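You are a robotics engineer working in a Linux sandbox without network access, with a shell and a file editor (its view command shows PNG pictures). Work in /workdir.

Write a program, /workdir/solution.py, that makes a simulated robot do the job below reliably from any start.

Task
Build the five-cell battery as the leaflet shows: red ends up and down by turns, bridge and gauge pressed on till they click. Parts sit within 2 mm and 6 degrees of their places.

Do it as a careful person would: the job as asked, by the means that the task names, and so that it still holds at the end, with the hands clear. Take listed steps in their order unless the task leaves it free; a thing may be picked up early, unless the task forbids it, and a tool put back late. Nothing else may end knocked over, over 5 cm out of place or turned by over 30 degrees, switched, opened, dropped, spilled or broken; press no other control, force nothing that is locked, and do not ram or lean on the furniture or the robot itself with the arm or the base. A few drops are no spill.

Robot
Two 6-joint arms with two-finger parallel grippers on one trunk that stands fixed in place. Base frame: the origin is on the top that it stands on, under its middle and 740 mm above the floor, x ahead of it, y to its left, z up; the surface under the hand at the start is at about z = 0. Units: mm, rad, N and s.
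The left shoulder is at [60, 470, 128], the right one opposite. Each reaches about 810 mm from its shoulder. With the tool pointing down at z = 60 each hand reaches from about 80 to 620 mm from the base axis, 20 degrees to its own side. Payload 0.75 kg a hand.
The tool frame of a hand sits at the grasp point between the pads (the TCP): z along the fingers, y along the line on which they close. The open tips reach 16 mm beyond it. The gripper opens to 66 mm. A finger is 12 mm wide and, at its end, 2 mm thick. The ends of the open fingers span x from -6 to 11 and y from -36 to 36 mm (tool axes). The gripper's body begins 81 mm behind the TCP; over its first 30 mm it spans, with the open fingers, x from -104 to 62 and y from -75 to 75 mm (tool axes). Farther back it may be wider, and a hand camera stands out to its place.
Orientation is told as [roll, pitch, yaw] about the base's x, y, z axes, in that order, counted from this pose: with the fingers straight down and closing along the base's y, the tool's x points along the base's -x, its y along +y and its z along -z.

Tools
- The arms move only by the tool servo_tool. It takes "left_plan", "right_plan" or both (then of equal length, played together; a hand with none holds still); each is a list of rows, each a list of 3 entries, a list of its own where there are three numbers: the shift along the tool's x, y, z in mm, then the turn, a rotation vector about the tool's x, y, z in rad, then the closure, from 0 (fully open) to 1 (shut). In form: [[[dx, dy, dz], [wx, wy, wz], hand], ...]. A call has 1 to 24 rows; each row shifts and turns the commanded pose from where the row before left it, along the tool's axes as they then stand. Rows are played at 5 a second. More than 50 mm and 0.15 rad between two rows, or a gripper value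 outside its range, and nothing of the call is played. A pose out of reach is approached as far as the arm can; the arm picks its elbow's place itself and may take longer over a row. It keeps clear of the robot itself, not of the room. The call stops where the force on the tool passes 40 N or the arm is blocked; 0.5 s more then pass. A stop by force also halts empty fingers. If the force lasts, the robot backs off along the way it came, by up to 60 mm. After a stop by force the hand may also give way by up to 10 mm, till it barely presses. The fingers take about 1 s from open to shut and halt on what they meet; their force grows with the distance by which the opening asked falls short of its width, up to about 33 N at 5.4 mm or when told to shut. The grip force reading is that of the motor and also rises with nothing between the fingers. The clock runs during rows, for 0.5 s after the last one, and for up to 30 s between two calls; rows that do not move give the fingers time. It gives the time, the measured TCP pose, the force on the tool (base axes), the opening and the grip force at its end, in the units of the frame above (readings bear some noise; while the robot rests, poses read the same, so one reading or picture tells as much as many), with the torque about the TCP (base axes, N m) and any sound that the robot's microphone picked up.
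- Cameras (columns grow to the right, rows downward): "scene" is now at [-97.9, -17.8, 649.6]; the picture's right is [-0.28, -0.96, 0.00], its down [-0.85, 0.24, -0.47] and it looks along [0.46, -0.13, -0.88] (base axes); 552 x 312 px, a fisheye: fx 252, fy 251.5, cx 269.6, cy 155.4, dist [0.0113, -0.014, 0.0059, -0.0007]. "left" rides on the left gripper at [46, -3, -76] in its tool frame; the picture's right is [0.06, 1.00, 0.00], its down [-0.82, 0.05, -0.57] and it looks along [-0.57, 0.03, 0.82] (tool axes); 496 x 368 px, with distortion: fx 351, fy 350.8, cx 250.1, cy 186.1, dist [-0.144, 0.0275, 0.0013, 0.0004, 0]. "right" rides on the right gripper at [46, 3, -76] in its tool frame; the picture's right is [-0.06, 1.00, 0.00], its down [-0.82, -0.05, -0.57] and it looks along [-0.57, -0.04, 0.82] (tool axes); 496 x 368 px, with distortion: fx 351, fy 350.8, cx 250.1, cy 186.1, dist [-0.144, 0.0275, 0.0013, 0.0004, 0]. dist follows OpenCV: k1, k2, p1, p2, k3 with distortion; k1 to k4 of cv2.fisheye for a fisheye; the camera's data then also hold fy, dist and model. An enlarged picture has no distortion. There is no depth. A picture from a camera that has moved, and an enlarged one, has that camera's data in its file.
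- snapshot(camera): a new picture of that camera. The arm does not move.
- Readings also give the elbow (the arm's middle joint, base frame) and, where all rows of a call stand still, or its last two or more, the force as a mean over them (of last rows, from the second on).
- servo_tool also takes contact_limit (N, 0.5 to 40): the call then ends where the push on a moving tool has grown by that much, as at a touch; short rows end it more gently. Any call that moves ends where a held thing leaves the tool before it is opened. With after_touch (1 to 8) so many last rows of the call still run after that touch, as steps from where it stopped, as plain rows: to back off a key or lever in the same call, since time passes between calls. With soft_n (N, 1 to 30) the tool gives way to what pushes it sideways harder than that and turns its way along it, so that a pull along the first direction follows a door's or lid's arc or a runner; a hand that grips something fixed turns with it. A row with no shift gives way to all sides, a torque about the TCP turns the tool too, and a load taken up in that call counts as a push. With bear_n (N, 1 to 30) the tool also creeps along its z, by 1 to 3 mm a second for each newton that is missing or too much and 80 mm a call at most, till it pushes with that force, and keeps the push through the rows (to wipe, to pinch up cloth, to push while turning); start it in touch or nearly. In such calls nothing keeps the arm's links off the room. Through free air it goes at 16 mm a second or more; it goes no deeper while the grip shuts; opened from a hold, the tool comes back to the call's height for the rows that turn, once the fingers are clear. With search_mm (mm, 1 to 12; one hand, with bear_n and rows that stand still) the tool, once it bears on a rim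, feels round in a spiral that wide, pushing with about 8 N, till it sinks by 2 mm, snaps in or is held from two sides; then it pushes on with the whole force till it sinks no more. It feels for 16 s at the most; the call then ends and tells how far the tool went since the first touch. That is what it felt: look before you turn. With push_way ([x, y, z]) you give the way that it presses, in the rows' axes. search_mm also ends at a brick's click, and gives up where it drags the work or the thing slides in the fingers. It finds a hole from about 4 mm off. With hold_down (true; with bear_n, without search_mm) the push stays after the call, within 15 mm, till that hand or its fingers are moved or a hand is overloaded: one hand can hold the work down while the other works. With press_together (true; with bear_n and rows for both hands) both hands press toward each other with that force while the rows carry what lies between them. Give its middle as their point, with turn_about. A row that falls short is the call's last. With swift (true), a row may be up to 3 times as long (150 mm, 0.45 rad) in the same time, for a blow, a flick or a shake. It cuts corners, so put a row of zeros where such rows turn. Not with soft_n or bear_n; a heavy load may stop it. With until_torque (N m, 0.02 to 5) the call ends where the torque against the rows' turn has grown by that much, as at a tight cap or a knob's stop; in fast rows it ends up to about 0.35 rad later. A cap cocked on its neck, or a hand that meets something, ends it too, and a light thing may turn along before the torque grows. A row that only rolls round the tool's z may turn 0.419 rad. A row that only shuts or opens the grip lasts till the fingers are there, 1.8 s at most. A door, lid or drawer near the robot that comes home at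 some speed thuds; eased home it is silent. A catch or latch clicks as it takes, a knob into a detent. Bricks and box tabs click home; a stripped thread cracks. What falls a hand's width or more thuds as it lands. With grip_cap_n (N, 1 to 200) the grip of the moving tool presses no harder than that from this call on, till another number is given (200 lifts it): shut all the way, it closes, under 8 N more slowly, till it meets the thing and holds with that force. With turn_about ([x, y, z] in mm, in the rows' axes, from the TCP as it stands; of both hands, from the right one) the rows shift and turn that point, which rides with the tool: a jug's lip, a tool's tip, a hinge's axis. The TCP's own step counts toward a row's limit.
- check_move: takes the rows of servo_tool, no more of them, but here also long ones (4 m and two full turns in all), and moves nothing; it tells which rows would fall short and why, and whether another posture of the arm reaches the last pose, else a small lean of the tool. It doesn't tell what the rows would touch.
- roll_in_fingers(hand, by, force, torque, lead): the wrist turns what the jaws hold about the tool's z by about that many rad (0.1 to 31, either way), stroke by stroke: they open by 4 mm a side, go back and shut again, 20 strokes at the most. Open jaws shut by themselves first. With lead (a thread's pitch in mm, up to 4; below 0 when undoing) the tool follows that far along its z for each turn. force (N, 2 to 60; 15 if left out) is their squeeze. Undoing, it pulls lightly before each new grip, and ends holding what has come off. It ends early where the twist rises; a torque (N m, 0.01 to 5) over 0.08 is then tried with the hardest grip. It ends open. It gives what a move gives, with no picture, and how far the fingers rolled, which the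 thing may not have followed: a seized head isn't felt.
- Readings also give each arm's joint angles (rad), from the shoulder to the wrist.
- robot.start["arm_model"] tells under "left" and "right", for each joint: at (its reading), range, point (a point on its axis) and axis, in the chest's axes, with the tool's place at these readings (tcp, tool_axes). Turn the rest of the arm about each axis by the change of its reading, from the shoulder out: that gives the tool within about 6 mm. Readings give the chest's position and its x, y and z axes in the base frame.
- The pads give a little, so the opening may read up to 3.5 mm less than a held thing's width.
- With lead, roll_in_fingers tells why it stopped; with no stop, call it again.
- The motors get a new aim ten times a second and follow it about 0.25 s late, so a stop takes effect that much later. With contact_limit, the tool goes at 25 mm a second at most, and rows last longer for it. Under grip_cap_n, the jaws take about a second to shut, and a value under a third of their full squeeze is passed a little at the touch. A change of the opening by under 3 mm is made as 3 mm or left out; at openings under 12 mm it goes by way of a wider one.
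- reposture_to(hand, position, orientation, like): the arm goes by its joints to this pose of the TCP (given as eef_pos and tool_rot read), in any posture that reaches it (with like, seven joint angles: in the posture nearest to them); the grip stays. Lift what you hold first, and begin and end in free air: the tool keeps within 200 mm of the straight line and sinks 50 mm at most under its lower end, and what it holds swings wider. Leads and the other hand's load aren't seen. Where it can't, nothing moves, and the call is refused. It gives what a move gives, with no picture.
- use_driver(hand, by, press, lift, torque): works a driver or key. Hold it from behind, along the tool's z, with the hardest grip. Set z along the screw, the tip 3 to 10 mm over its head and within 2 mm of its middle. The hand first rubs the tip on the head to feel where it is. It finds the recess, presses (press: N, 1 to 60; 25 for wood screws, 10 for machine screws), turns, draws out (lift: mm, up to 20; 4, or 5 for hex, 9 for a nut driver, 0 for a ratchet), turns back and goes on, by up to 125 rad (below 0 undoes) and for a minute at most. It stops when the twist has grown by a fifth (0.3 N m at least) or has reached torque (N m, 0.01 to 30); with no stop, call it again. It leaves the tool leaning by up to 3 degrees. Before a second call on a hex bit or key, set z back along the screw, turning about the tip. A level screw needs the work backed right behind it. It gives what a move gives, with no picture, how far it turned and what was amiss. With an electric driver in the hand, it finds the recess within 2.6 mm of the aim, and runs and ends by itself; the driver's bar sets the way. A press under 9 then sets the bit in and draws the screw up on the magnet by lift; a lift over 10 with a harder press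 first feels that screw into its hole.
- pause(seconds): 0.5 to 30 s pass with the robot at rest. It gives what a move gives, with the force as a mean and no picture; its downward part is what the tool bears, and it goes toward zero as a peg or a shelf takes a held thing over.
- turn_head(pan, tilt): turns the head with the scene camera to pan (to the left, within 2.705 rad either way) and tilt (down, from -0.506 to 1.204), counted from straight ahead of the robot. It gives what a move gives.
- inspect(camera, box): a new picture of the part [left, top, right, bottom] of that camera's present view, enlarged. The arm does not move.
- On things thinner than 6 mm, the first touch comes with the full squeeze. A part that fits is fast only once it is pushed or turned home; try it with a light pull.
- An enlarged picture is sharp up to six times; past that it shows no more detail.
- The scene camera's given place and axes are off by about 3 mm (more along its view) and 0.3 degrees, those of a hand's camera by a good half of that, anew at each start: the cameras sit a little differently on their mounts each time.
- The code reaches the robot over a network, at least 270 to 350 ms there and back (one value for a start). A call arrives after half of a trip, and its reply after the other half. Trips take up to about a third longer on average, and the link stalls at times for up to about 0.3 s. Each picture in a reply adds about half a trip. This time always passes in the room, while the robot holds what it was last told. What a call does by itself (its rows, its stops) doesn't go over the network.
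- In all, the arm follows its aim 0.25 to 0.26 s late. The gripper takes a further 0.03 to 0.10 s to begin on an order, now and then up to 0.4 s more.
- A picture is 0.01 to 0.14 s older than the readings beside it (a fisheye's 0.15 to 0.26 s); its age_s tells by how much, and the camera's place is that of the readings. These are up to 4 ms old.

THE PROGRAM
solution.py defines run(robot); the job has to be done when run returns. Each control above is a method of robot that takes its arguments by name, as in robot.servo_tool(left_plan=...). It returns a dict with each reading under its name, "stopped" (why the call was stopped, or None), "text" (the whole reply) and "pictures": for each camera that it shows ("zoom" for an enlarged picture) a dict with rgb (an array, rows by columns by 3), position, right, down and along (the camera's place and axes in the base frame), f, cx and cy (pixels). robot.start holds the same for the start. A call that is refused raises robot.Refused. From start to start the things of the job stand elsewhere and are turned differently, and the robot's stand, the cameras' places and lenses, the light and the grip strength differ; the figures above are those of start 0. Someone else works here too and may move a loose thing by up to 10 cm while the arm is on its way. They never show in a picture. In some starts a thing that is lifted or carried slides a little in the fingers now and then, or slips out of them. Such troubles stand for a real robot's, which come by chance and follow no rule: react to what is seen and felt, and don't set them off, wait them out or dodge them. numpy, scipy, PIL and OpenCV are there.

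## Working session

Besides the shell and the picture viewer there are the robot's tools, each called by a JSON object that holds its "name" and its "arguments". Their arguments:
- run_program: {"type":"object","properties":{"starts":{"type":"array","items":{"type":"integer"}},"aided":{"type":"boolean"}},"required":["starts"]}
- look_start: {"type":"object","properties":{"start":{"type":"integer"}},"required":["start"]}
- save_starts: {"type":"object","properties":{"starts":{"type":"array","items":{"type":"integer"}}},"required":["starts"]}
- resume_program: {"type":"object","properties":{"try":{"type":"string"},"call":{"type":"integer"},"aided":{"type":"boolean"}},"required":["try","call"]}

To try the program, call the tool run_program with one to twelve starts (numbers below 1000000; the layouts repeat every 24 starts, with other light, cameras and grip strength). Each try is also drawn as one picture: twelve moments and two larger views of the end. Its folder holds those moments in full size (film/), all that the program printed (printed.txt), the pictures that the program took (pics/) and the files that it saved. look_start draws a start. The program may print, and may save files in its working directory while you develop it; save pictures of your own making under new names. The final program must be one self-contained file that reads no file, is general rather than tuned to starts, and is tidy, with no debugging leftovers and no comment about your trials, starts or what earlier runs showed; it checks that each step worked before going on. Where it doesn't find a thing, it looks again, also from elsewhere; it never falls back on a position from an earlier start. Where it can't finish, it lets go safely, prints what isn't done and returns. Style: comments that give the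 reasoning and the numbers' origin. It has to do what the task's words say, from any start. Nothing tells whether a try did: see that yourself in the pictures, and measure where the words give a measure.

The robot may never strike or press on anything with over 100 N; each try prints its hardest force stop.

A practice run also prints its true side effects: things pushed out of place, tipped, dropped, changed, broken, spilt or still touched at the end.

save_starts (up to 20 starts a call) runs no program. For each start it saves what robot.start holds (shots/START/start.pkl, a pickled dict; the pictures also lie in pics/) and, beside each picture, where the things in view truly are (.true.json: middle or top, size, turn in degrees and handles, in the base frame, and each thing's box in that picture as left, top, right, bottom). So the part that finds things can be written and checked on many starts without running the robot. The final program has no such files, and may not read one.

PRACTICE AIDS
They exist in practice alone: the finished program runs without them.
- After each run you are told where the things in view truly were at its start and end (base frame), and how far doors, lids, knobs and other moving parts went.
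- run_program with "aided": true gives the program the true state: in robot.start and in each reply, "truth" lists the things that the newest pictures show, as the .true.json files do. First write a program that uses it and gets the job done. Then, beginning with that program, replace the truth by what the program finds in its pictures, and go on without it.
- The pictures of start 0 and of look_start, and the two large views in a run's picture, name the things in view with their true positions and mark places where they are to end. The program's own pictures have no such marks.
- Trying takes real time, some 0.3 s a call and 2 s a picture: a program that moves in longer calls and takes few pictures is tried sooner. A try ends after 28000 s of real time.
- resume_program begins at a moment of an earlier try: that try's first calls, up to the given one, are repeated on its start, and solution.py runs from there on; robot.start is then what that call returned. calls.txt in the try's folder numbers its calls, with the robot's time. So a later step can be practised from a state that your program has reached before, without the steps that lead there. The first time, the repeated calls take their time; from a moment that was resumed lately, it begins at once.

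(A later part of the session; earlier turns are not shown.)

```bash
cd /workdir; cat src/p9_job.py
```

```text
# ---------------------------------------------------------------- the job

# The leaflet's steps: each part's pose in the holder (the gauge's in the bridge), and how deep it goes in.
Step = namedtuple("Step", "name kind seat depth clicks", defaults=[False])
STEPS = [Step("the card", CARD, shift(0, -28, 25), 18.6),
         *[Step(f"a cell, red end up, in socket {k + 1}", CELL, shift(*SOCKETS[k], 38.6), 20) for k in (0, 2, 4)],
         *[Step(f"a cell, red end down, in socket {k + 1}", CELL, shift(*SOCKETS[k], 38.6) @ OVERTURNED, 20) for k in (1, 3)],
         Step("the spacer", SPACER, shift(z=52.3), 28.7),
         Step("the bridge", BRIDGE, shift(z=78.6), 6, clicks=True),
         Step("the gauge", GAUGE, shift(z=15.7), 5.2, clicks=True)]
SAFE = 25                           # the room that is kept on long moves
ABOVE_ALL = 140                     # a height of the TCP at which the fingers clear the finished battery
PARK = shift(300, -480, 260) @ DOWN                 # from here the arm hides nothing from the head's camera
NUDGES = [(0, 0), (0, 0), (0, 1.3), (0, -1.3), (1.3, 0), (-1.3, 0)]     # a part that stands on a rim is tried here
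PATIENCE = 30                       # setbacks in all


class Job:
    def __init__(self, robot):
        self.arm = Arm(robot)
        if robot.start["left_eef_pos"][1] < 300:        # the left hand would be in the way, and in the view
            robot.reposture_to(hand="left", position=[330, 430, 260], orientation=[0, 0, 0], like=[0, 0, 0, 1.6, 0, 1.6, 0])
        self.sight = Sight(robot, self.arm)
        self.tool, self.holder = self.sight.tool, self.sight.holder
        self.held, self.calibrated = None, False
        self.fast = set()           # the parts that have clicked home, and those that are locked in under them
        self.setbacks = 0           # since the last step that was finished
        self.dice = np.random.default_rng(0)

    # ------------------------------------------------------------ moving

    def obstacles(self, *left_out):
        return ([(thing.kind, thing.pose) for thing in self.sight.known(self.held, *left_out)]
                + [(kind, np.eye(4)) for kind in FIXTURES])

    def straight(self, tool, pace=0.2, **options):
        """Move the true tool along a line to this pose."""
        start = self.tool.pose
        move = twist(inv(start) @ tool)
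        way = joints_for(np.array([start @ step(share * move) for share in np.linspace(0, 1, 8)]))
        self.arm.follow(paced(way - self.tool.offsets, pace), **options)

    def travel(self, tool, opening=None):
        """Swing over to this pose by the joints, in an arch as low as the things in between allow."""
        start, goal = self.tool.joints, joints_for(tool)
        load = apply(self.held.local, self.held.kind.skin) if self.held else np.zeros((0, 3))
        obstacles, widest = self.obstacles(), max(self.arm.opening, opening or 0)
        arches = []
        for height, drawn_in in product((0, 0.1, 0.2, 0.35, 0.5), (0, 0.3)):
            way = arch(start, goal, height, drawn_in, 12 + int(3 * stride(start, goal)))
            gaps = np.array([clearance(joints, widest, obstacles, SAFE, load) for joints in way])
            gone = np.cumsum([0] + [48 * stride(a, b) for a, b in zip(way, way[1:])])
            wanted = np.minimum(SAFE, np.minimum(gaps[0] + gone / 6, gaps[-1] + (gone[-1] - gone) / 6))
            arches.append(((gaps - wanted).min(), gaps.min() - min(0, gaps[0]), way))
            if arches[-1][0] > -2:
                break
        _, gap, way = max(arches, key=first)
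        if gap < -2:
            raise Trouble("there is no free way for the hand")
        self.arm.follow(paced(way - self.tool.offsets, 0.75), opening)

    def home_in(self, tool, point=(0, 0, 0), within=0.5, tries=3):
        """Correct the tool till this point of it is where it should be. The joints stick, so that may take a few tries."""
        for _ in range(tries):
            if np.linalg.norm(apply(self.tool.pose, point) - apply(tool, point)) < within:
                break
            self.straight(tool)

    def lower(self, tool, height, give=2.5):
        """Go down toward a pose, from this height over it and past it, till something holds the tool back or clicks.

        The arm is a spring of about 3 N/mm, so the way by which the tool trails its aim sets the push.
        """
        clicks = self.arm.clicks
        for aim in np.arange(height - 3, -give - 5, -3):
            self.straight(lifted(tool, aim), 0.1, free=False)
            if self.tool.pose[2, 3] - tool[2, 3] - aim > give or self.arm.push > 30 or self.arm.clicks > clicks:
                break

    def ease(self):
        """Take the push off the tool, so that it does not jump when the fingers open."""
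        self.straight(self.tool.pose, free=False)

    def withdraw(self):
        """Get out from between the things, and out of the head camera's view."""
        if not self.held and self.arm.closure == 1:
            self.arm.grip(min(WIDE, self.arm.opening + 7))
        if self.tool.pose[2, 3] < ABOVE_ALL:
            self.straight(lifted(self.tool.pose, 35) if self.held else self.tool.pose @ shift(z=-30), 0.3, free=False)
            self.straight(lifted(self.tool.pose, max(0, ABOVE_ALL - self.tool.pose[2, 3])), 0.5)
        self.travel(PARK)

    # ------------------------------------------------------------ looking

    def look(self, *things, head=True):
        """Measure things with the hand's camera and the head's: True for those in place, False if gone, else None."""
        things = list(dict.fromkeys(things))
        verdicts = {thing: set() for thing in things}
        for camera in [self.sight.head] * head + [self.sight.hand]:
            picture = self.sight.photograph(camera, np.vstack([thing.skin for thing in things]))
            for thing in things if picture else ():
                verdicts[thing].add(self.sight.measure(picture, camera, thing))
        return {thing: max(seen - {None}, default=None) for thing, seen in verdicts.items()}

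    def confirm(self, part):
        """Measure a loose part from close by. If it is not there as it was, it may at least still be in view."""
        if not self.look(part, head=False)[part]:
            part.local = None
            self.sight.survey(self.sight.hand)
            raise Trouble(f"the {part.kind.name} is not where it was")

    def viewpoint(self, point, distance, roll):
        """A pose that has the hand's camera looking at a point, with plenty of room and the wrist rolled about so."""
        obstacles, poses = self.obstacles(), []
        for yaw, pitch in product(circle(16), (0, 0.3)):
            # The camera is 46 mm beside the TCP and 76 mm behind it; at a slant of 1 in 2 it sees past the fingers.
            pose = shift(*point) @ turn(z=yaw) @ turn(y=pitch) @ DOWN @ shift(distance / 2 - 46, 0, 76 - distance)
            joints = joints_for(pose)
            if spare_turn(joints).min() > 0:
                poses.append((abs(joints[5] - roll) - clearance(joints, WIDE, obstacles, 45) / 10, pose))
        return min(poses, key=first, default=(0, PARK))[1]

    def calibrate(self):
        """Look at the holder from three sides, which shows the errors of the joints and of the cameras."""
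        self.sight.doubt_joints()
        for roll in (0, -1.3, 1.3):
            self.travel(self.viewpoint(apply(self.holder.pose, (0, 0, 20)), 215, roll))
            if self.sight.check(self.holder) is False or not self.look(self.holder, *self.built(), head=False)[self.holder]:
                raise Trouble("the holder is not where it was")
        self.calibrated = True

    def seek(self, kind):
        """The things of this kind that are not built in yet; if none is known, the bench is searched from all sides."""
        def spare():
            return [thing for thing in self.sight.known(*self.built()) if thing.kind is kind]

        for spot in grid((170, 370), (-520, 80), 200):
            if spare():
                break
            self.travel(self.viewpoint(spot, 300, 0), None if self.held else WIDE)
            self.sight.survey(self.sight.head)
            self.sight.survey(self.sight.hand)
        if not spare():
            raise Trouble(f"the {kind.name} cannot be found")
        return spare()

    def take_stock(self):
        """Look the whole bench over: check what is known, and search for what is missing, first in its own place."""
        sight = self.sight
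        for thing in sight.things:
            if thing.found and thing is not self.held and thing not in self.fast:
                sight.nudged(thing, 0.5 if thing.parent else 4)
                sight.check(thing)
        for stage in STEPS if self.calibrated else ():
            lost = [thing for thing in sight.things if thing.kind is stage.kind and thing.local is None]
            if lost and self.base(stage).found and not self.seated(stage):
                sight.put(lost[0], self.base(stage), stage.seat, spread([1, 1, 2] + [0.03] * 3))
                if not (sight.check(lost[0]) and self.seated(stage)):
                    lost[0].local = None
            if not self.seated(stage):
                break
        sight.survey(sight.head)
        self.seek(HOLDER)

    # ------------------------------------------------------------ what is done

    def base(self, stage):
        return self.sight.bridge if stage.kind is GAUGE else self.holder

    def seated(self, stage):
        """The part that is in this step's place, if any. One that is not in it is off by much more than is allowed here."""
        for part in self.sight.known(self.held) if self.base(stage).found else ():
            if part.kind is stage.kind:
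                errors = [twist(inv(self.base(stage).pose @ stage.seat @ turned) @ part.pose) for turned in SYMMETRIES[part.kind]]
                if any(np.linalg.norm(error[:3]) < 3.5 and np.linalg.norm(error[3:]) < 0.22 for error in errors):
                    return part
        return None

    def built(self):
        return [part for part in map(self.seated, STEPS) if part]

    def done(self, stage):
        part = self.seated(stage)
        return bool(part) and (not stage.clicks or part in self.fast)

    # ------------------------------------------------------------ handling

    def reluctance(self, tool):
        """A pose near the base has to be allowed, if possible with 6 mm to spare. After setbacks, other grips get their turn."""
        cost = self.dice.uniform(0, max(0, self.setbacks - 1))
        if off_limits(tool, 20) == 20:
            return cost
        inward = SHOULDER[:2] - tool[:2, 3]
        for margin, more in ((6, 0), (1, 4)):
            joints = joints_for(shift(*inward * margin / np.hypot(*inward)) @ tool)
            if self.arm.reaches(tool_pose(joints - self.tool.offsets)):
                return cost + more
        return np.inf

    def plan(self, part, stage):
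        """The next move for a part toward this step's place; with no step, toward any free spot."""
        goal = stage and self.base(stage).pose @ stage.seat
        held = Grip(inv(part.local), self.arm.load) if part is self.held else None
        return best_move(part.kind, part.pose, goal, self.obstacles(part), self.reluctance, held)

    def choose(self, stage):
        """The part for this step, and its first move. One that has fallen onto the holder goes first."""
        def rank(part):
            return HOLDER.distance(apply(inv(self.holder.pose), part.skin)).min() > 8, round(-part.pose[2, 2] * stage.seat[2, 2])

        for _, parts in groupby(sorted(self.seek(stage.kind), key=rank), rank):
            part, move = min(((part, self.plan(part, stage)) for part in parts), key=lambda choice: choice[1].cost)
            if move.grip:
                return part, move
        raise Trouble(f"no grip reaches the {stage.kind.name}")

    def pick(self, part, move):
        sight, grip = self.sight, move.grip
        width = grip.width + 18 * abs(move.skew)

        def tool_at(back):
            return skewed(part.pose, move.skew) @ grip.pose @ shift(z=-back)

        def opening():
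            """As much room between the fingers and the part as they have on their far sides."""
            joints, obstacles = joints_for(tool_at(0)), self.obstacles(part)
            return width + 2 * max((8, 6, 4, 2.5), key=lambda gap: min(gap, clearance(joints, width + 2 * gap, obstacles, 10)))

        self.travel(tool_at(BACK_OFF), max(opening(), 14))
        sight.nudged(part, 2.5)
        self.confirm(part)
        if np.isinf(tightness(tool_at(0), grip.width, self.obstacles(part))):
            raise Trouble(f"the {part.kind.name} has to be gripped in another way")
        self.straight(tool_at(18), opening=opening())
        self.confirm(part)
        self.home_in(tool_at(18), within=1.2, tries=2)
        try:
            self.straight(tool_at(0), 0.1, contact_limit=12)
            self.home_in(tool_at(0), within=1.5, tries=1)
        except Halted:      # the tips may have touched the top that the part lies on
            if np.linalg.norm(self.tool.pose[:3, 3] - tool_at(0)[:3, 3]) > 3.5:
                raise
        self.arm.grip(0)
        if not grip.width - 4 < self.arm.opening < width + 2:
            raise Trouble(f"the fingers missed the {part.kind.name}")
        self.held, self.arm.load = part, grip.width
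        part.local = part.local @ inv(part.pose) @ skewed(part.pose, move.skew)
        sight.hand_over(part, self.tool)
        # The pads centre the part and turn it square to them.
        sight.loosen(part, spread([1, 3, 1, 0.06, 0.03, 0.1], grip.pose @ shift(z=12)))
        local, jacobian = sight.between(self.tool, part)
        square = [1, 3, 5]
        sight.observe((adjoint(inv(grip.pose)) @ jacobian)[square], -twist(local @ grip.pose)[square],
                      np.diag([0.4, 0.02, 0.02 + abs(move.skew) / 3]) ** 2)
        self.straight(lifted(self.tool.pose, 35), 0.3, free=False)

    def look_at_load(self, slide, *others):
        """Measure the held part, which may have slid between the pads by about so many mm, or by much more."""
        part = self.held
        for amount in (slide, 7):
            self.sight.loosen(part, spread(amount * np.array([1, 0.1, 1, 0.003, 0.04, 0.003]), inv(part.local) @ shift(z=12)))
            seen = self.look(*others, part)
            if False in [seen[thing] for thing in others[:1]]:
                raise Trouble(f"the {others[0].kind.name} is not where it was")
            if seen[part]:
                return True
        return False

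    def release(self, parent):
        self.ease()
        part, width = self.held, self.arm.load
        self.held = self.arm.load = None
        self.sight.hand_over(part, parent)
        self.sight.loosen(part, spread([1.5] * 3 + [0.03] * 3))
        self.arm.grip(max(width + 7, 13))
        self.straight(self.tool.pose @ shift(z=-BACK_OFF), 0.3, free=False)

    def put_down(self, target):
        part = self.held
        self.travel(lifted(target, 35) @ inv(part.local))
        height = 6 if self.look_at_load(2) else 35
        self.straight(lifted(target, height) @ inv(part.local))
        self.lower(target @ inv(part.local), height, give=1.5)
        self.release(None)
        self.sight.nudged(part, 3)
        self.sight.settle(part)
        self.confirm(part)

    def set_aside(self):
        move = self.plan(self.held, None)
        if not move.grip:
            raise Trouble(f"the {self.held.kind.name} cannot be put down as it is held")
        self.put_down(move.target)

    def insert(self, stage, target):
        part, base = self.held, self.base(stage)
        seat, clicks = inv(base.pose) @ target, self.arm.clicks
        nose = apply(inv(seat), (*seat[:2, 3], apply(seat, part.kind.corners)[:, 2].min()))

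        def tool_at(height, aside=(0, 0)):
            return lifted(base.pose @ shift(*aside) @ seat, height) @ inv(part.local)

        def height():
            return part.pose[2, 3] - (base.pose @ seat)[2, 3]

        self.travel(tool_at(stage.depth + 28))
        if not self.look_at_load(2, base, self.holder):
            self.set_aside()
            raise Trouble(f"the {part.kind.name} did not show in the fingers")
        for aside in NUDGES:
            self.straight(tool_at(stage.depth + 7), free=False)
            self.look_at_load(0.7, base, self.holder)
            self.home_in(tool_at(stage.depth + 2.5, aside), apply(part.local, nose))
            self.lower(tool_at(0, aside), stage.depth + 2.5)
            self.sight.nudged(self.holder, 1)
            if self.arm.clicks > clicks:
                break
            self.look_at_load(1, base, self.holder)
            self.note("height", height())
            if height() < 2.5 + stage.clicks:       # a catch holds its part about 1 mm above its place
                break
        else:
            raise Trouble(f"{stage.name} does not go in")
        if stage.clicks and self.arm.clicks == clicks:
            self.lower(tool_at(0), 0, give=15)
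        if self.arm.clicks > clicks:
            self.fast.update([part, *self.built()])
        self.release(base)
        self.verify(stage, part)

    def press(self, stage):
        """Press a part that lies in its place home, with the tips of the shut fingers."""
        part, clicks = self.seated(stage), self.arm.clicks
        top = part.kind.prisms[0].z[1]
        tips = np.array([shift(z=top) @ turn(z=yaw) @ DOWN @ shift(-PAD[0], 0, -PAD[1]) for yaw in (0, np.pi)])
        tip = tips[strain(part.pose @ tips).argmin()]
        self.travel(lifted(part.pose @ tip, 25), 0)
        if not self.look(part, self.holder)[part]:
            raise Trouble(f"{stage.name} is not where it was")
        self.home_in(lifted(part.pose @ tip, 8), within=1)
        self.lower(part.pose @ tip, 8, give=15)
        self.straight(lifted(self.tool.pose, BACK_OFF), 0.3, opening=30, free=False)
        if self.arm.clicks == clicks:
            raise Trouble(f"{stage.name} did not click")
        self.fast.update(self.built())
        self.verify(stage, part)

    def verify(self, stage, part):
        self.sight.nudged(self.holder, 1)
        seen = self.look(self.holder, *[thing for thing in self.built() if thing not in self.fast], self.base(stage), part)
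        self.note("seat error", twist(inv(self.base(stage).pose @ stage.seat) @ part.pose))
        if self.seated(stage) is not part or any(seen[thing] is False for thing in seen.keys() - self.fast - {self.holder}):
            raise Trouble(f"not all is in its place after {stage.name}")

    def note(self, *what):
        pass

    def carry_out(self, stage):
        for _ in range(5):          # the longest way has three stopovers and a press
            if self.held and self.held.kind is not stage.kind:
                self.set_aside()
            if self.seated(stage):
                self.press(stage)
            else:
                if not self.held:
                    self.pick(*self.choose(stage))
                move = self.plan(self.held, stage)
                if move.final:
                    self.insert(stage, move.target)
                elif move.grip:
                    self.put_down(move.target)
                else:
                    self.set_aside()
            if self.done(stage):
                self.setbacks = 0
                return
        raise Trouble(f"{stage.name} does not get to its place")

    def build(self):
        """Work through the steps. After any trouble, stand back, take stock and go on from what is really there."""
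        for attempt in range(PATIENCE):
            try:
                if attempt:
                    self.withdraw()
                self.take_stock()
                if not self.calibrated or self.setbacks % 3 == 2:
                    self.calibrate()
                for stage in STEPS:
                    if not self.done(stage):
                        self.carry_out(stage)
                self.withdraw()
                return
            except Trouble as trouble:
                print(f"Taking stock anew: {trouble}.")
                self.setbacks += 1
                if isinstance(trouble, Dropped):
                    self.held.local = self.held = self.arm.load = None


def run(robot):
    Job(robot).build()
```

```bash
cd /workdir; grep -E "DO (pick|put_down|press|set_aside|calibrate|insert)|TROUBLE|TEXT|NOTE|END|Error" runs/019_start13/log.txt | cut -c1-150 | head -120
```

```text
4s c21 DO calibrate
54s c31 DO pick card@[ 223. -354.   26.] up[ 0.03 -0.03  1.  ] cost 3.5 skew 0 w1.6 at [ 0.  0. 10.] dir [ 0.  0. -1.]
68s c38 DO insert the card @[ 288. -214.   25.] up[0. 0. 1.]
93s c57 NOTE height 0.40
99s c62 NOTE seat error [ 0.87 -0.54 -0.27  0.03 -0.01  0.  ]
99s c62 DO pick cell@[317. -18.  38.] up[-0.01 -0.    1.  ] cost 3.4 skew 0 w18 at [-0. -0. 16.] dir [-0. -0. -1.]
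116s c71 DO insert a cell, red end up, in socket 1 @[ 242. -180.   38.] up[0. 0. 1.]
140s c90 NOTE height 2.03
146s c95 NOTE seat error [-0.74  0.39  2.24  0.01  0.   -1.05]
146s c95 DO pick cell@[240. -68.  15.] up[ 0.57 -0.82 -0.01] cost 9.6 skew 0 w18 at [-2. -3. 18.] dir [-0.4  -0.69 -0.6 ]
170s c104 DO insert a cell, red end up, in socket 3 @[ 290. -186.   38.] up[-0.  0.  1.]
193s c119 NOTE height 17.35
206s c130 NOTE height 14.76
219s c141 NOTE height 18.18
241s c158 NOTE height -1.61
248s c163 NOTE seat error [-0.26  0.34  0.44  0.02  0.01 -2.62]
248s c163 DO pick cell@[224.  -1.  15.] up[ 0.07 -1.    0.  ] cost 13.0 skew 0 w18 at [ 1. -4. -0.] dir [ 0.26 -0.97 -0.  ]
276s c174 DO put_down @[ 140. -110.    9.] up[-0.87 -0.5   0.  ]
295s c185 DO pick cell@[ 141. -108.    9.] up[-0.86 -0.5   0.01] cost 8.2 skew 0 w18 at [ 1. -2. 17.] dir [ 0.16 -0.58 -0.8 ]
314s c195 DO insert a cell, red end up, in socket 5 @[ 333. -194.   38.] up[-0.  0.  1.]
334s c209 NOTE height 20.35
342s c217 NOTE height 19.63
354s c227 NOTE height 21.04
374s c243 NOTE height 1.32
380s c248 NOTE seat error [-1.56  0.05  2.79  0.    0.01  1.32]
380s c248 DO pick cell@[255.  55.  38.] up[ 0.01 -0.01 -1.  ] cost 3.7 skew 0 w18 at [ -0.  -0. -16.] dir [-0. -0.  1.]
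402s c258 DO insert a cell, red end down, in socket 2 @[ 263. -186.   38.] up[ 0. -0. -1.]
426s c276 NOTE height 4.78
445s c291 NOTE height 4.75
464s c306 NOTE height 4.28
474s c315 NOTE height 23.60
493s c330 NOTE height 4.04
512s c345 NOTE height 4.03
512s c345 TROUBLE Taking stock anew: a cell, red end down, in socket 2 does not go in.
520s c360 DO insert a cell, red end down, in socket 2 @[ 267. -189.   38.] up[ 0. -0. -1.]
552s c379 NOTE height 3.41
570s c393 NOTE height 2.95
589s c408 NOTE height 3.13
610s c424 NOTE height 3.11
630s c440 NOTE height 2.87
651s c456 NOTE height 2.82
651s c456 TROUBLE Taking stock anew: a cell, red end down, in socket 2 does not go in.
659s c473 DO calibrate
671s c476 TROUBLE Taking stock anew: the holder is not where it was.
678s c489 DO insert a cell, red end down, in socket 2 @[ 268. -191.   38.] up[ 0. -0. -1.]
700s c500 NOTE height 22.32
721s c516 NOTE height 1.48
728s c521 NOTE seat error [-0.78 -0.83 -2.76  0.01  0.01  2.09]
728s c521 TROUBLE Taking stock anew: not all is in its place after a cell, red end down, in socket 2.
736s c537 DO pick cell@[311.  32.  39.] up[ 0.01 -0.   -1.  ] cost 4.6 skew 0 w18 at [ -0.  -0. -16.] dir [-0. -0.  1.]
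763s c546 DO insert a cell, red end down, in socket 4 @[ 316. -194.   38.] up[ 0. -0. -1.]
796s c566 NOTE height 1.91
802s c571 NOTE seat error [-0.33 -0.17 -2.47 -0.01 -0.02  2.89]
802s c571 DO pick spacer@[ 269. -394.   13.] up[ 0.02 -0.    1.  ] cost 4.3 skew 0 w28 at [ 0.  0. -2.] dir [ 0.  0. -1.]
820s c580 DO insert the spacer @[ 292. -192.   52.] up[-0.  0.  1.]
850s c602 NOTE height 0.77
856s c607 NOTE seat error [-0.8  -0.22  2.53  0.02 -0.01  3.14]
856s c607 TROUBLE Taking stock anew: not all is in its place after the spacer.
865s c623 DO pick bridge@[ 334. -393.   13.] up[0.01 0.   1.  ] cost 4.3 skew 0 w32 at [ 0.  0. -4.] dir [ 0.  0. -1.]
889s c632 DO insert the bridge @[ 291. -193.   78.] up[-0.  0.  1.]
906s c646 NOTE height 2.20
913s c649 TEXT servo_tool ['heard: snap']
918s c654 NOTE seat error [ 0.54 -0.31  0.99  0.01  0.   -0.  ]
918s c660 DO pick gauge@[ 213. -467.   15.] up[ 0.02 -0.01  1.  ] cost 4.8 skew 0 w34 at [-0. -0. -0.] dir [-0. -0. -1.]
935s c668 DO insert the gauge @[ 292. -193.   94.] up[-0.   -0.01  1.  ]
954s c682 NOTE height 3.63
968s c694 NOTE height 0.69
972s c696 TEXT servo_tool ['heard: snap']
978s c701 NOTE seat error [-0.08 -0.21  0.89 -0.03  0.01 -0.  ]
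983s c702 END real 1237.69 cpu 108.51
```

```bash
cd /workdir; awk '/^146s c95 DO pick/,/^248s c163 NOTE/' runs/019_start13/log.txt | cut -c1-150 | grep -v STATE
```

```text
146s c95 DO pick cell@[240. -68.  15.] up[ 0.57 -0.82 -0.01] cost 9.6 skew 0 w18 at [-2. -3. 18.] dir [-0.4  -0.69 -0.6 ]
158s c96     follow n20 at [ 279. -107.   52.] err [ 1.1 -0.7  1.2] dq [-3 -4  2  0 -2 -6] F [-1.9, -1.2, 1.0] w 24.90
158s c97   #57 hand cell True m0.96 q0.93 n1 moved [ 2.  -0.5  1.3] [-0.9 -0.4  0.1] sig [3.3 2.2 3.3]
160s c98     follow n4 at [266. -95.  30.] err [-0.   0.  -1.3] dq [-2  3  3  6 -3 -4] F [0.9, -0.1, 1.8] w 24.90
160s c99   #58 hand cell True m0.95 q0.90 n1 moved [-0.1  0.2  0.6] [-0.1  0.1  0. ] sig [0.5 0.5 0.9]
162s c100     follow n2 at [266. -96.  29.] err [-0.7 -0.7 -2. ] dq [ 0  3  3  1 -2  2] F [0.4, 0.9, -0.8] w 24.90
164s c101     follow n2 at [268. -95.  31.] err [ 1.4  0.3 -0.3] dq [  2   2  -7 -11   1   5] F [-0.9, -0.5, -0.9] w 24.90
167s c102     follow n5 at [258. -90.  17.] err [ 0.4 -0.6 -0.3] dq [ 0  2 -4 -8  4  2] F [0.6, -0.3, 1.9] w 24.90
170s c104     follow n4 at [258. -90.  47.] err [-0.1 -1.3 -4.3] dq [-1 10  0 -3  0 -1] F [0.7, 0.0, -1.7] w 16.90
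170s c104 DO insert a cell, red end up, in socket 3 @[ 290. -186.   38.] up[-0.  0.  1.]
180s c106     follow n35 at [ 286. -200.  103.] err [0.4 0.9 1.1] dq [ 5 -4  3 14 -9 -7] F [0.2, -0.2, 1.4] w 16.90
180s c107   #59 head holder True m0.92 q0.86 n1 moved [ 0.9 -0.3 -0.9] [-0.1 -0.1  0.1] sig [0.5 0.2 0.7]
180s c107   #60 head cell True m0.85 q0.75 n1 moved [-0.4 -3.2 -0.2] [ 0.3 -0.6  0.2] sig [2.6 3.2 3.2]
180s c108   #61 hand holder True m0.86 q0.86 n1 moved [ 0.9 -0.6  0.4] [-0.1 -0.2  0. ] sig [1.6 1.8 1.6]
180s c108   #62 hand cell True m0.80 q0.62 n1 moved [ 0.4  0.7 -2.1] [0.4 0.6 0.2] sig [0.5 0.7 1.6]
183s c109     follow n4 at [ 286. -204.   82.] err [ 1.  -0.4  0.4] dq [-3  0 -4 -8  2  6] F [0.4, 0.9, 0.8] w 16.90
183s c110   #63 head holder True m0.93 q0.87 n1 moved [ 0.8 -0.3 -1. ] [-0.1 -0.1  0.1] sig [0.4 0.2 0.7]
183s c110   #64 head cell True m0.88 q0.82 n1 moved [ 0.  -0.6  0.4] [ 0. -0.  0.] sig [0.8 1.  1.2]
183s c111   #65 hand holder True m0.80 q0.80 n2 moved [0.1 0.1 0.1] [-0. -0.  0.] sig [0.4 0.4 0.8]
183s c111   #66 hand cell True m0.78 q0.57 n1 moved [ 0.1  0.1 -0.6] [0.1 0.1 0. ] sig [0.3 0.4 0.8]
186s c112     follow n2 at [ 284. -205.   78.] err [-0.3 -0.8  0.3] dq [-2 -3  2 -3  1  0] F [0.8, 0.1, 0.7] w 16.90
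187s c113     follow n2 at [ 284. -205.   76.] err [-0.3 -1.1 -0.9] dq [-2  0  1 -6  1  2] F [-3.5, -1.3, 0.4] w 16.90
189s c114     follow n2 at [ 284. -204.   77.] err [-0.3 -0.3 -0.4] dq [ 0  0  0 -6  0  5] F [-1.3, -0.8, -2.7] w 16.90
190s c115     follow n2 at [ 285. -204.   74.] err [ 1.  -0.3 -0.5] dq [ -5   5  -1   6   4 -17] F [0.9, 0.8, 1.0] w 16.90
192s c116     follow n2 at [ 286. -204.   72.] err [1.6 0.2 0.8] dq [ -4   2  -2   7   4 -10] F [-2.0, -1.5, 3.4] w 16.90
193s c117     follow n2 at [ 286. -203.   72.] err [1.9 1.2 3.6] dq [ -2  -5  -1  16   4 -11] F [-2.5, -3.1, 8.1] w 16.90
193s c118   #67 head holder True m0.93 q0.86 n1 moved [ 0.9 -0.3 -1.1] [-0.1 -0.1  0.1] sig [1.1 1.  0.6]
193s c118   #68 head cell True m0.84 q0.72 n1 moved [ 0.3  0.2 -0. ] [ 1.6 -0.9  0. ] sig [0.9 1.2 1.4]
193s c119   #69 hand holder True m0.63 q0.50 n5 moved [0.3 0.3 0.2] [ 0. -0. -0.] sig [0.5 0.4 0.7]
193s c119   #70 hand cell True m0.69 q0.38 n1 moved [ 0.1  0.1 -0.6] [-0.1  0.1  0. ] sig [0.3 0.4 1. ]
193s c119 NOTE height 17.35
196s c120     follow n2 at [ 283. -205.   81.] err [-0.9 -1.2 -0.4] dq [  0  -4   2 -11  -3  13] F [0.7, 0.9, -2.3] w 16.90
196s c121   #71 head holder True m0.93 q0.86 n1 moved [ 1.4 -1.  -2.7] [-0.1 -0.1  0. ] sig [0.4 0.2 0.6]
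196s c121   #72 head cell True m0.86 q0.77 n1 moved [ 0.  -0.4  0.4] [ 0.2 -0.1 -0. ] sig [0.7 0.9 1.2]
196s c122   #73 hand holder True m0.63 q0.49 n2 moved [ 0.2 -0.5 -0.1] [-0.1 -0.   0. ] sig [0.4 0.3 0.7]
196s c122   #74 hand cell True m0.71 q0.43 n1 moved [ 0.1 -0.  -0.2] [-0.1 -0.   0. ] sig [0.2 0.4 0.7]
199s c123     follow n2 at [ 285. -204.   77.] err [ 0.9 -0.1  0.4] dq [-4  2 -3 -1  5  2] F [-0.1, -1.1, 1.0] w 16.90
200s c124     follow n2 at [ 284. -204.   77.] err [ 0.1 -0.1 -0.2] dq [ -1   1   1   6   2 -15] F [3.4, 1.1, -2.0] w 16.90
202s c125     follow n2 at [ 284. -205.   76.] err [-0.2 -0.3 -0.5] dq [  0   0   2   4  -1 -11] F [0.9, 0.4, -2.5] w 16.90
203s c126     follow n2 at [ 284. -204.   74.] err [ 0.3 -0.1 -0.1] dq [ 0  1 -2 -5  0 -1] F [-1.0, -1.0, 0.7] w 16.90
204s c127     follow n2 at [ 284. -204.   72.] err [0.8 0.7 1.4] dq [ 0 -1 -2  4  2  0] F [0.3, -0.8, 0.7] w 16.90
206s c128     follow n2 at [ 284. -204.   71.] err [1.  0.9 3. ] dq [ 0 -7  0 10  1  2] F [-2.4, -3.6, 7.9] w 16.90
206s c129   #75 head holder True m0.94 q0.90 n1 moved [ 0.8 -0.4 -1.5] [-0.2 -0.1  0.1] sig [1.1 1.  0.6]
206s c129   #76 head cell True m0.84 q0.77 n1 moved [0.1 0.1 0.1] [ 0.6 -0.3  0. ] sig [0.9 1.2 1.3]
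206s c130   #77 hand holder True m0.62 q0.47 n5 moved [0.2 0.3 0.2] [ 0. -0.  0.] sig [0.5 0.4 0.7]
206s c130   #78 hand cell True m0.67 q0.36 n1 moved [ 0.1  0.  -0.3] [-0.1  0.  -0. ] sig [0.2 0.4 1. ]
206s c130 NOTE height 14.76
209s c131     follow n3 at [ 284. -204.   82.] err [ 0.  -0.2 -0. ] dq [ 2 -3 -1 -7 -6 11] F [-0.6, 1.2, -3.7] w 16.90
209s c132   #79 head holder True m0.86 q0.73 n1 moved [ 4.5 -2.7 -8.1] [-0.   0.1 -0. ] sig [0.4 0.2 0.6]
209s c132   #80 head cell True m0.86 q0.77 n1 moved [ 0.1 -0.1  0.4] [ 0.2 -0.1  0. ] sig [0.7 0.9 1.2]
209s c133   #81 hand holder False m0.43 q0.07 n2 moved [ 0.  -0.5 -0.1] [-0.1  0.  -0. ] sig [0.4 0.3 0.6]
209s c133   #82 hand cell True m0.67 q0.34 n1 moved [ 0.1  0.1 -0.1] [-0.1  0.  -0. ] sig [0.2 0.4 0.8]
212s c134     follow n2 at [ 285. -203.   78.] err [1.5 0.  0.9] dq [-2  0 -5 -5  1  6] F [-0.7, 0.3, 1.3] w 16.90
213s c135     follow n2 at [ 283. -203.   77.] err [-0.6  0.2 -0.4] dq [ 2  1  3  7 -1 -5] F [1.5, 0.3, -0.7] w 16.90
215s c136     follow n2 at [ 282. -204.   76.] err [-1.8 -1.3 -1.5] dq [  0  -2   3 -12  -1  14] F [-0.7, -0.6, -2.6] w 16.90
216s c137     follow n2 at [ 284. -204.   75.] err [ 0.1 -0.4  0.6] dq [-1 -3  0 -4 -1  3] F [-0.3, -1.2, 1.4] w 16.90
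218s c138     follow n2 at [ 284. -203.   73.] err [0.6 0.3 1.9] dq [ 1 -6  1  5 -2 -9] F [0.2, -0.5, 2.0] w 16.90
219s c139     follow n3 at [ 284. -202.   72.] err [1.2 1.1 4.2] dq [-1 -9 -2  6  4  3] F [-3.6, -3.5, 9.6] w 16.90
219s c140   #83 head holder True m0.94 q0.90 n1 moved [-0.6 -0.9 -1.4] [-0.1 -0.1  0.1] sig [1.1 1.  0.6]
219s c140   #84 head cell True m0.83 q0.71 n1 moved [ 0.4  0.7 -0.2] [ 1.2 -0.7  0. ] sig [0.9 1.2 1.4]
219s c141   #85 hand holder True m0.62 q0.48 n4 moved [-0.  -0.3 -0.1] [-0.1  0.  -0. ] sig [0.6 0.4 0.7]
219s c141   #86 hand cell True m0.68 q0.38 n1 moved [ 0.  -0.   0.3] [ 0.1 -0.1  0. ] sig [0.3 0.4 0.9]
219s c141 NOTE height 18.18
222s c142     follow n2 at [ 283. -205.   81.] err [1.1 0.  0.6] dq [ 0 -2  0  7 -4 -8] F [2.6, 2.6, -2.5] w 16.90
222s c143   #87 head holder True m0.93 q0.88 n1 moved [ 0.5 -0.2 -0.8] [-0.  -0.1 -0. ] sig [0.4 0.2 0.6]
222s c143   #88 head cell True m0.87 q0.79 n1 moved [ 0.1 -0.3  0.1] [-0. -0.  0.] sig [0.7 0.9 1.1]
222s c144   #89 hand holder True m0.69 q0.60 n1 moved [ 0.  -0.1  0. ] [-0. -0.  0.] sig [0.4 0.3 0.6]
222s c144   #90 hand cell True m0.70 q0.40 n1 moved [ 0.1 -0.   0.2] [-0.1 -0.1  0. ] sig [0.2 0.3 0.7]
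225s c145     follow n2 at [ 282. -206.   76.] err [0.6 0.4 0.3] dq [ 1  0 -2  1 -2  0] F [0.1, 0.2, 1.3] w 16.90
226s c146     follow n2 at [ 282. -207.   77.] err [ 0.9 -1.   0.7] dq [-6 -1  1  0  4 -6] F [1.8, 1.5, -0.6] w 16.90
228s c147     follow n2 at [ 282. -206.   76.] err [ 0.9 -0.  -0.3] dq [ 3 -1  2  9 -9 -8] F [-1.1, -0.3, -0.6] w 16.90
229s c148     follow n2 at [ 283. -206.   73.] err [ 1.8 -0.2 -0.3] dq [-1  2  0  9 -5 -8] F [-0.1, -0.7, 0.8] w 16.90
231s c149     follow n2 at [ 282. -206.   71.] err [ 1.3 -0.2  0.5] dq [-1 -2  1  9 -4 -4] F [0.7, 0.6, 2.3] w 16.90
232s c150     follow n2 at [ 281. -206.   67.] err [0.6 0.5 0.3] dq [  1   1   4  20   0 -14] F [0.8, 1.0, 1.3] w 16.90
234s c151     follow n2 at [ 280. -207.   64.] err [ 0.1 -0.4  0.1] dq [-1 -2  1  0 -1  3] F [-1.3, 0.1, 1.1] w 16.90
235s c152     follow n2 at [ 280. -206.   61.] err [ 0.3 -0.1 -0.7] dq [  0   2   3  12  -1 -11] F [-2.1, -0.5, 0.1] w 16.90
237s c153     follow n2 at [ 280. -207.   57.] err [ 0.8 -0.6 -0.9] dq [-3  4 -1  1  1 -1] F [-2.1, -0.7, 0.8] w 16.90
238s c154     follow n2 at [ 281. -206.   55.] err [ 1.3  0.1 -0.2] dq [ 0  2 -1  7 -3 -4] F [0.4, 0.7, 1.2] w 16.90
240s c155     follow n2 at [ 280. -207.   52.] err [ 1.1 -0.5 -0.1] dq [-3  1 -2 -4  0  4] F [-0.5, 0.7, 1.7] w 16.90
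241s c156     follow n2 at [ 280. -206.   52.] err [1.6 0.1 2.6] dq [-2 -7 -3 -4 -1 12] F [-1.2, -3.5, 6.2] w 16.90
241s c157   #91 head holder True m0.93 q0.87 n1 moved [ 0.7 -1.6 -1.3] [-0.  -0.1 -0.3] sig [1.1 1.  0.6]
241s c157   #92 head cell True m0.78 q0.63 n3 moved [-0.  -0.1  0.1] [ 0.1 -0.   0. ] sig [0.9 1.3 1.4]
241s c158   #93 hand holder True m0.60 q0.42 n7 moved [ 0.5 -0.2 -0. ] [ 0.   0.1 -0.1] sig [0.6 0.4 0.7]
241s c158   #94 hand cell True m0.69 q0.42 n1 moved [ 0.   0.  -0.1] [-0. -0. -0.] sig [0.3 0.4 1.1]
241s c158 NOTE height -1.61
241s c158 DO release holder@[ 287. -188.   -0.] up[-0.  0.  1.]
244s c159     follow n2 at [ 280. -206.   52.] err [-0.1 -0.7 -0.2] dq [-3  0  3  3  3 -2] F [-0.5, -2.8, -0.4] w 16.90
248s c161     follow n5 at [ 279. -243.   76.] err [0.5 1.1 1.2] dq [ 2 -1 -1  7  1  2] F [3.4, 0.1, -1.4] w 25.10
248s c161 DO verify a cell, red end up, in socket 3 cell@[ 288. -188.   37.] up[ 0. -0.  1.]
248s c162   #95 head holder True m0.94 q0.89 n1 moved [ 1.2 -0.2 -1.8] [ 0.1 -0.1 -0. ] sig [1.1 1.  0.6]
248s c162   #96 head card True m0.90 q0.88 n1 moved [ 0.1 -0.2 -0.2] [ 0.   0.  -0.1] sig [0.8 0.3 1.3]
248s c162   #97 head cell True m0.98 q0.97 n1 moved [-1.2 -0.5  1.3] [ 0.  -0.1 -0.1] sig [0.5 0.5 0.9]
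248s c162   #98 head cell True m0.96 q0.92 n1 moved [ 0.8 -0.3  1.3] [-0.2  0.6 -0. ] sig [1.6 1.6 1.7]
248s c163   #99 hand holder True m0.86 q0.80 n1 moved [ 0.3 -0.9  0.5] [ 0.1 -0.   0. ] sig [0.8 0.5 0.8]
248s c163   #100 hand card True m0.83 q0.71 n1 moved [-0.3 -0.   0.3] [-0.1  0.3 -0.1] sig [0.8 0.3 1.1]
248s c163   #101 hand cell True m0.94 q0.92 n1 moved [ 0.3  0.2 -1.4] [-0.2  0.2  0.1] sig [0.4 0.4 0.8]
248s c163   #102 hand cell True m0.84 q0.72 n1 moved [ 1.  -0.8  1.9] [ 0.3  0.3 -0. ] sig [0.7 0.8 1.4]
248s c163 NOTE seat error [-0.26  0.34  0.44  0.02  0.01 -2.62]
```

```bash
cd /workdir/dev; cat shots.py; python shots.py 019_start13 63-70 >/dev/null
```

```text
from dev import *
def shot_picture(s):
    d=dict(f=s['f'],cx=s['centre'][0],cy=s['centre'][1],rgb=cv2.imdecode(s['png'],1),right=[1,0,0],down=[0,1,0],along=[0,0,1],position=[0,0,0])
    p=Picture(d,s['white'],s['pitch']); p.hidden=s['hidden']; return p
def shot_bodies(s,fit=True):
    b=[(KINDS[k],p) for k,p in s['bodies']]
    if fit and s['fit'] is not None: b[0]=(b[0][0],s['fit'])
    return b
def shots_of(run): return pickle.load(open(glob.glob(f'/workdir/runs/{run}*/shots.pkl')[0],'rb'))
if __name__=='__main__':
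    S=shots_of(sys.argv[1]); ims=[]; idx=[]
    for a in sys.argv[2:]:
        if '-' in a: lo,hi=a.split('-'); idx+=range(int(lo),min(int(hi)+1,len(S)))
        else: idx.append(int(a))
    for i in idx:
        s=S[i]; b=shot_bodies(s); im=overlay(shot_picture(s),b,[0],text=f"{i} {s['phase']} {b[0][0].name} {s['v']} m{s['m']:.2f}")
        if im.shape[0]>400: im=cv2.resize(im,(400,400),interpolation=cv2.INTER_AREA)
        ims.append(im)
    sheet(ims,3)
```

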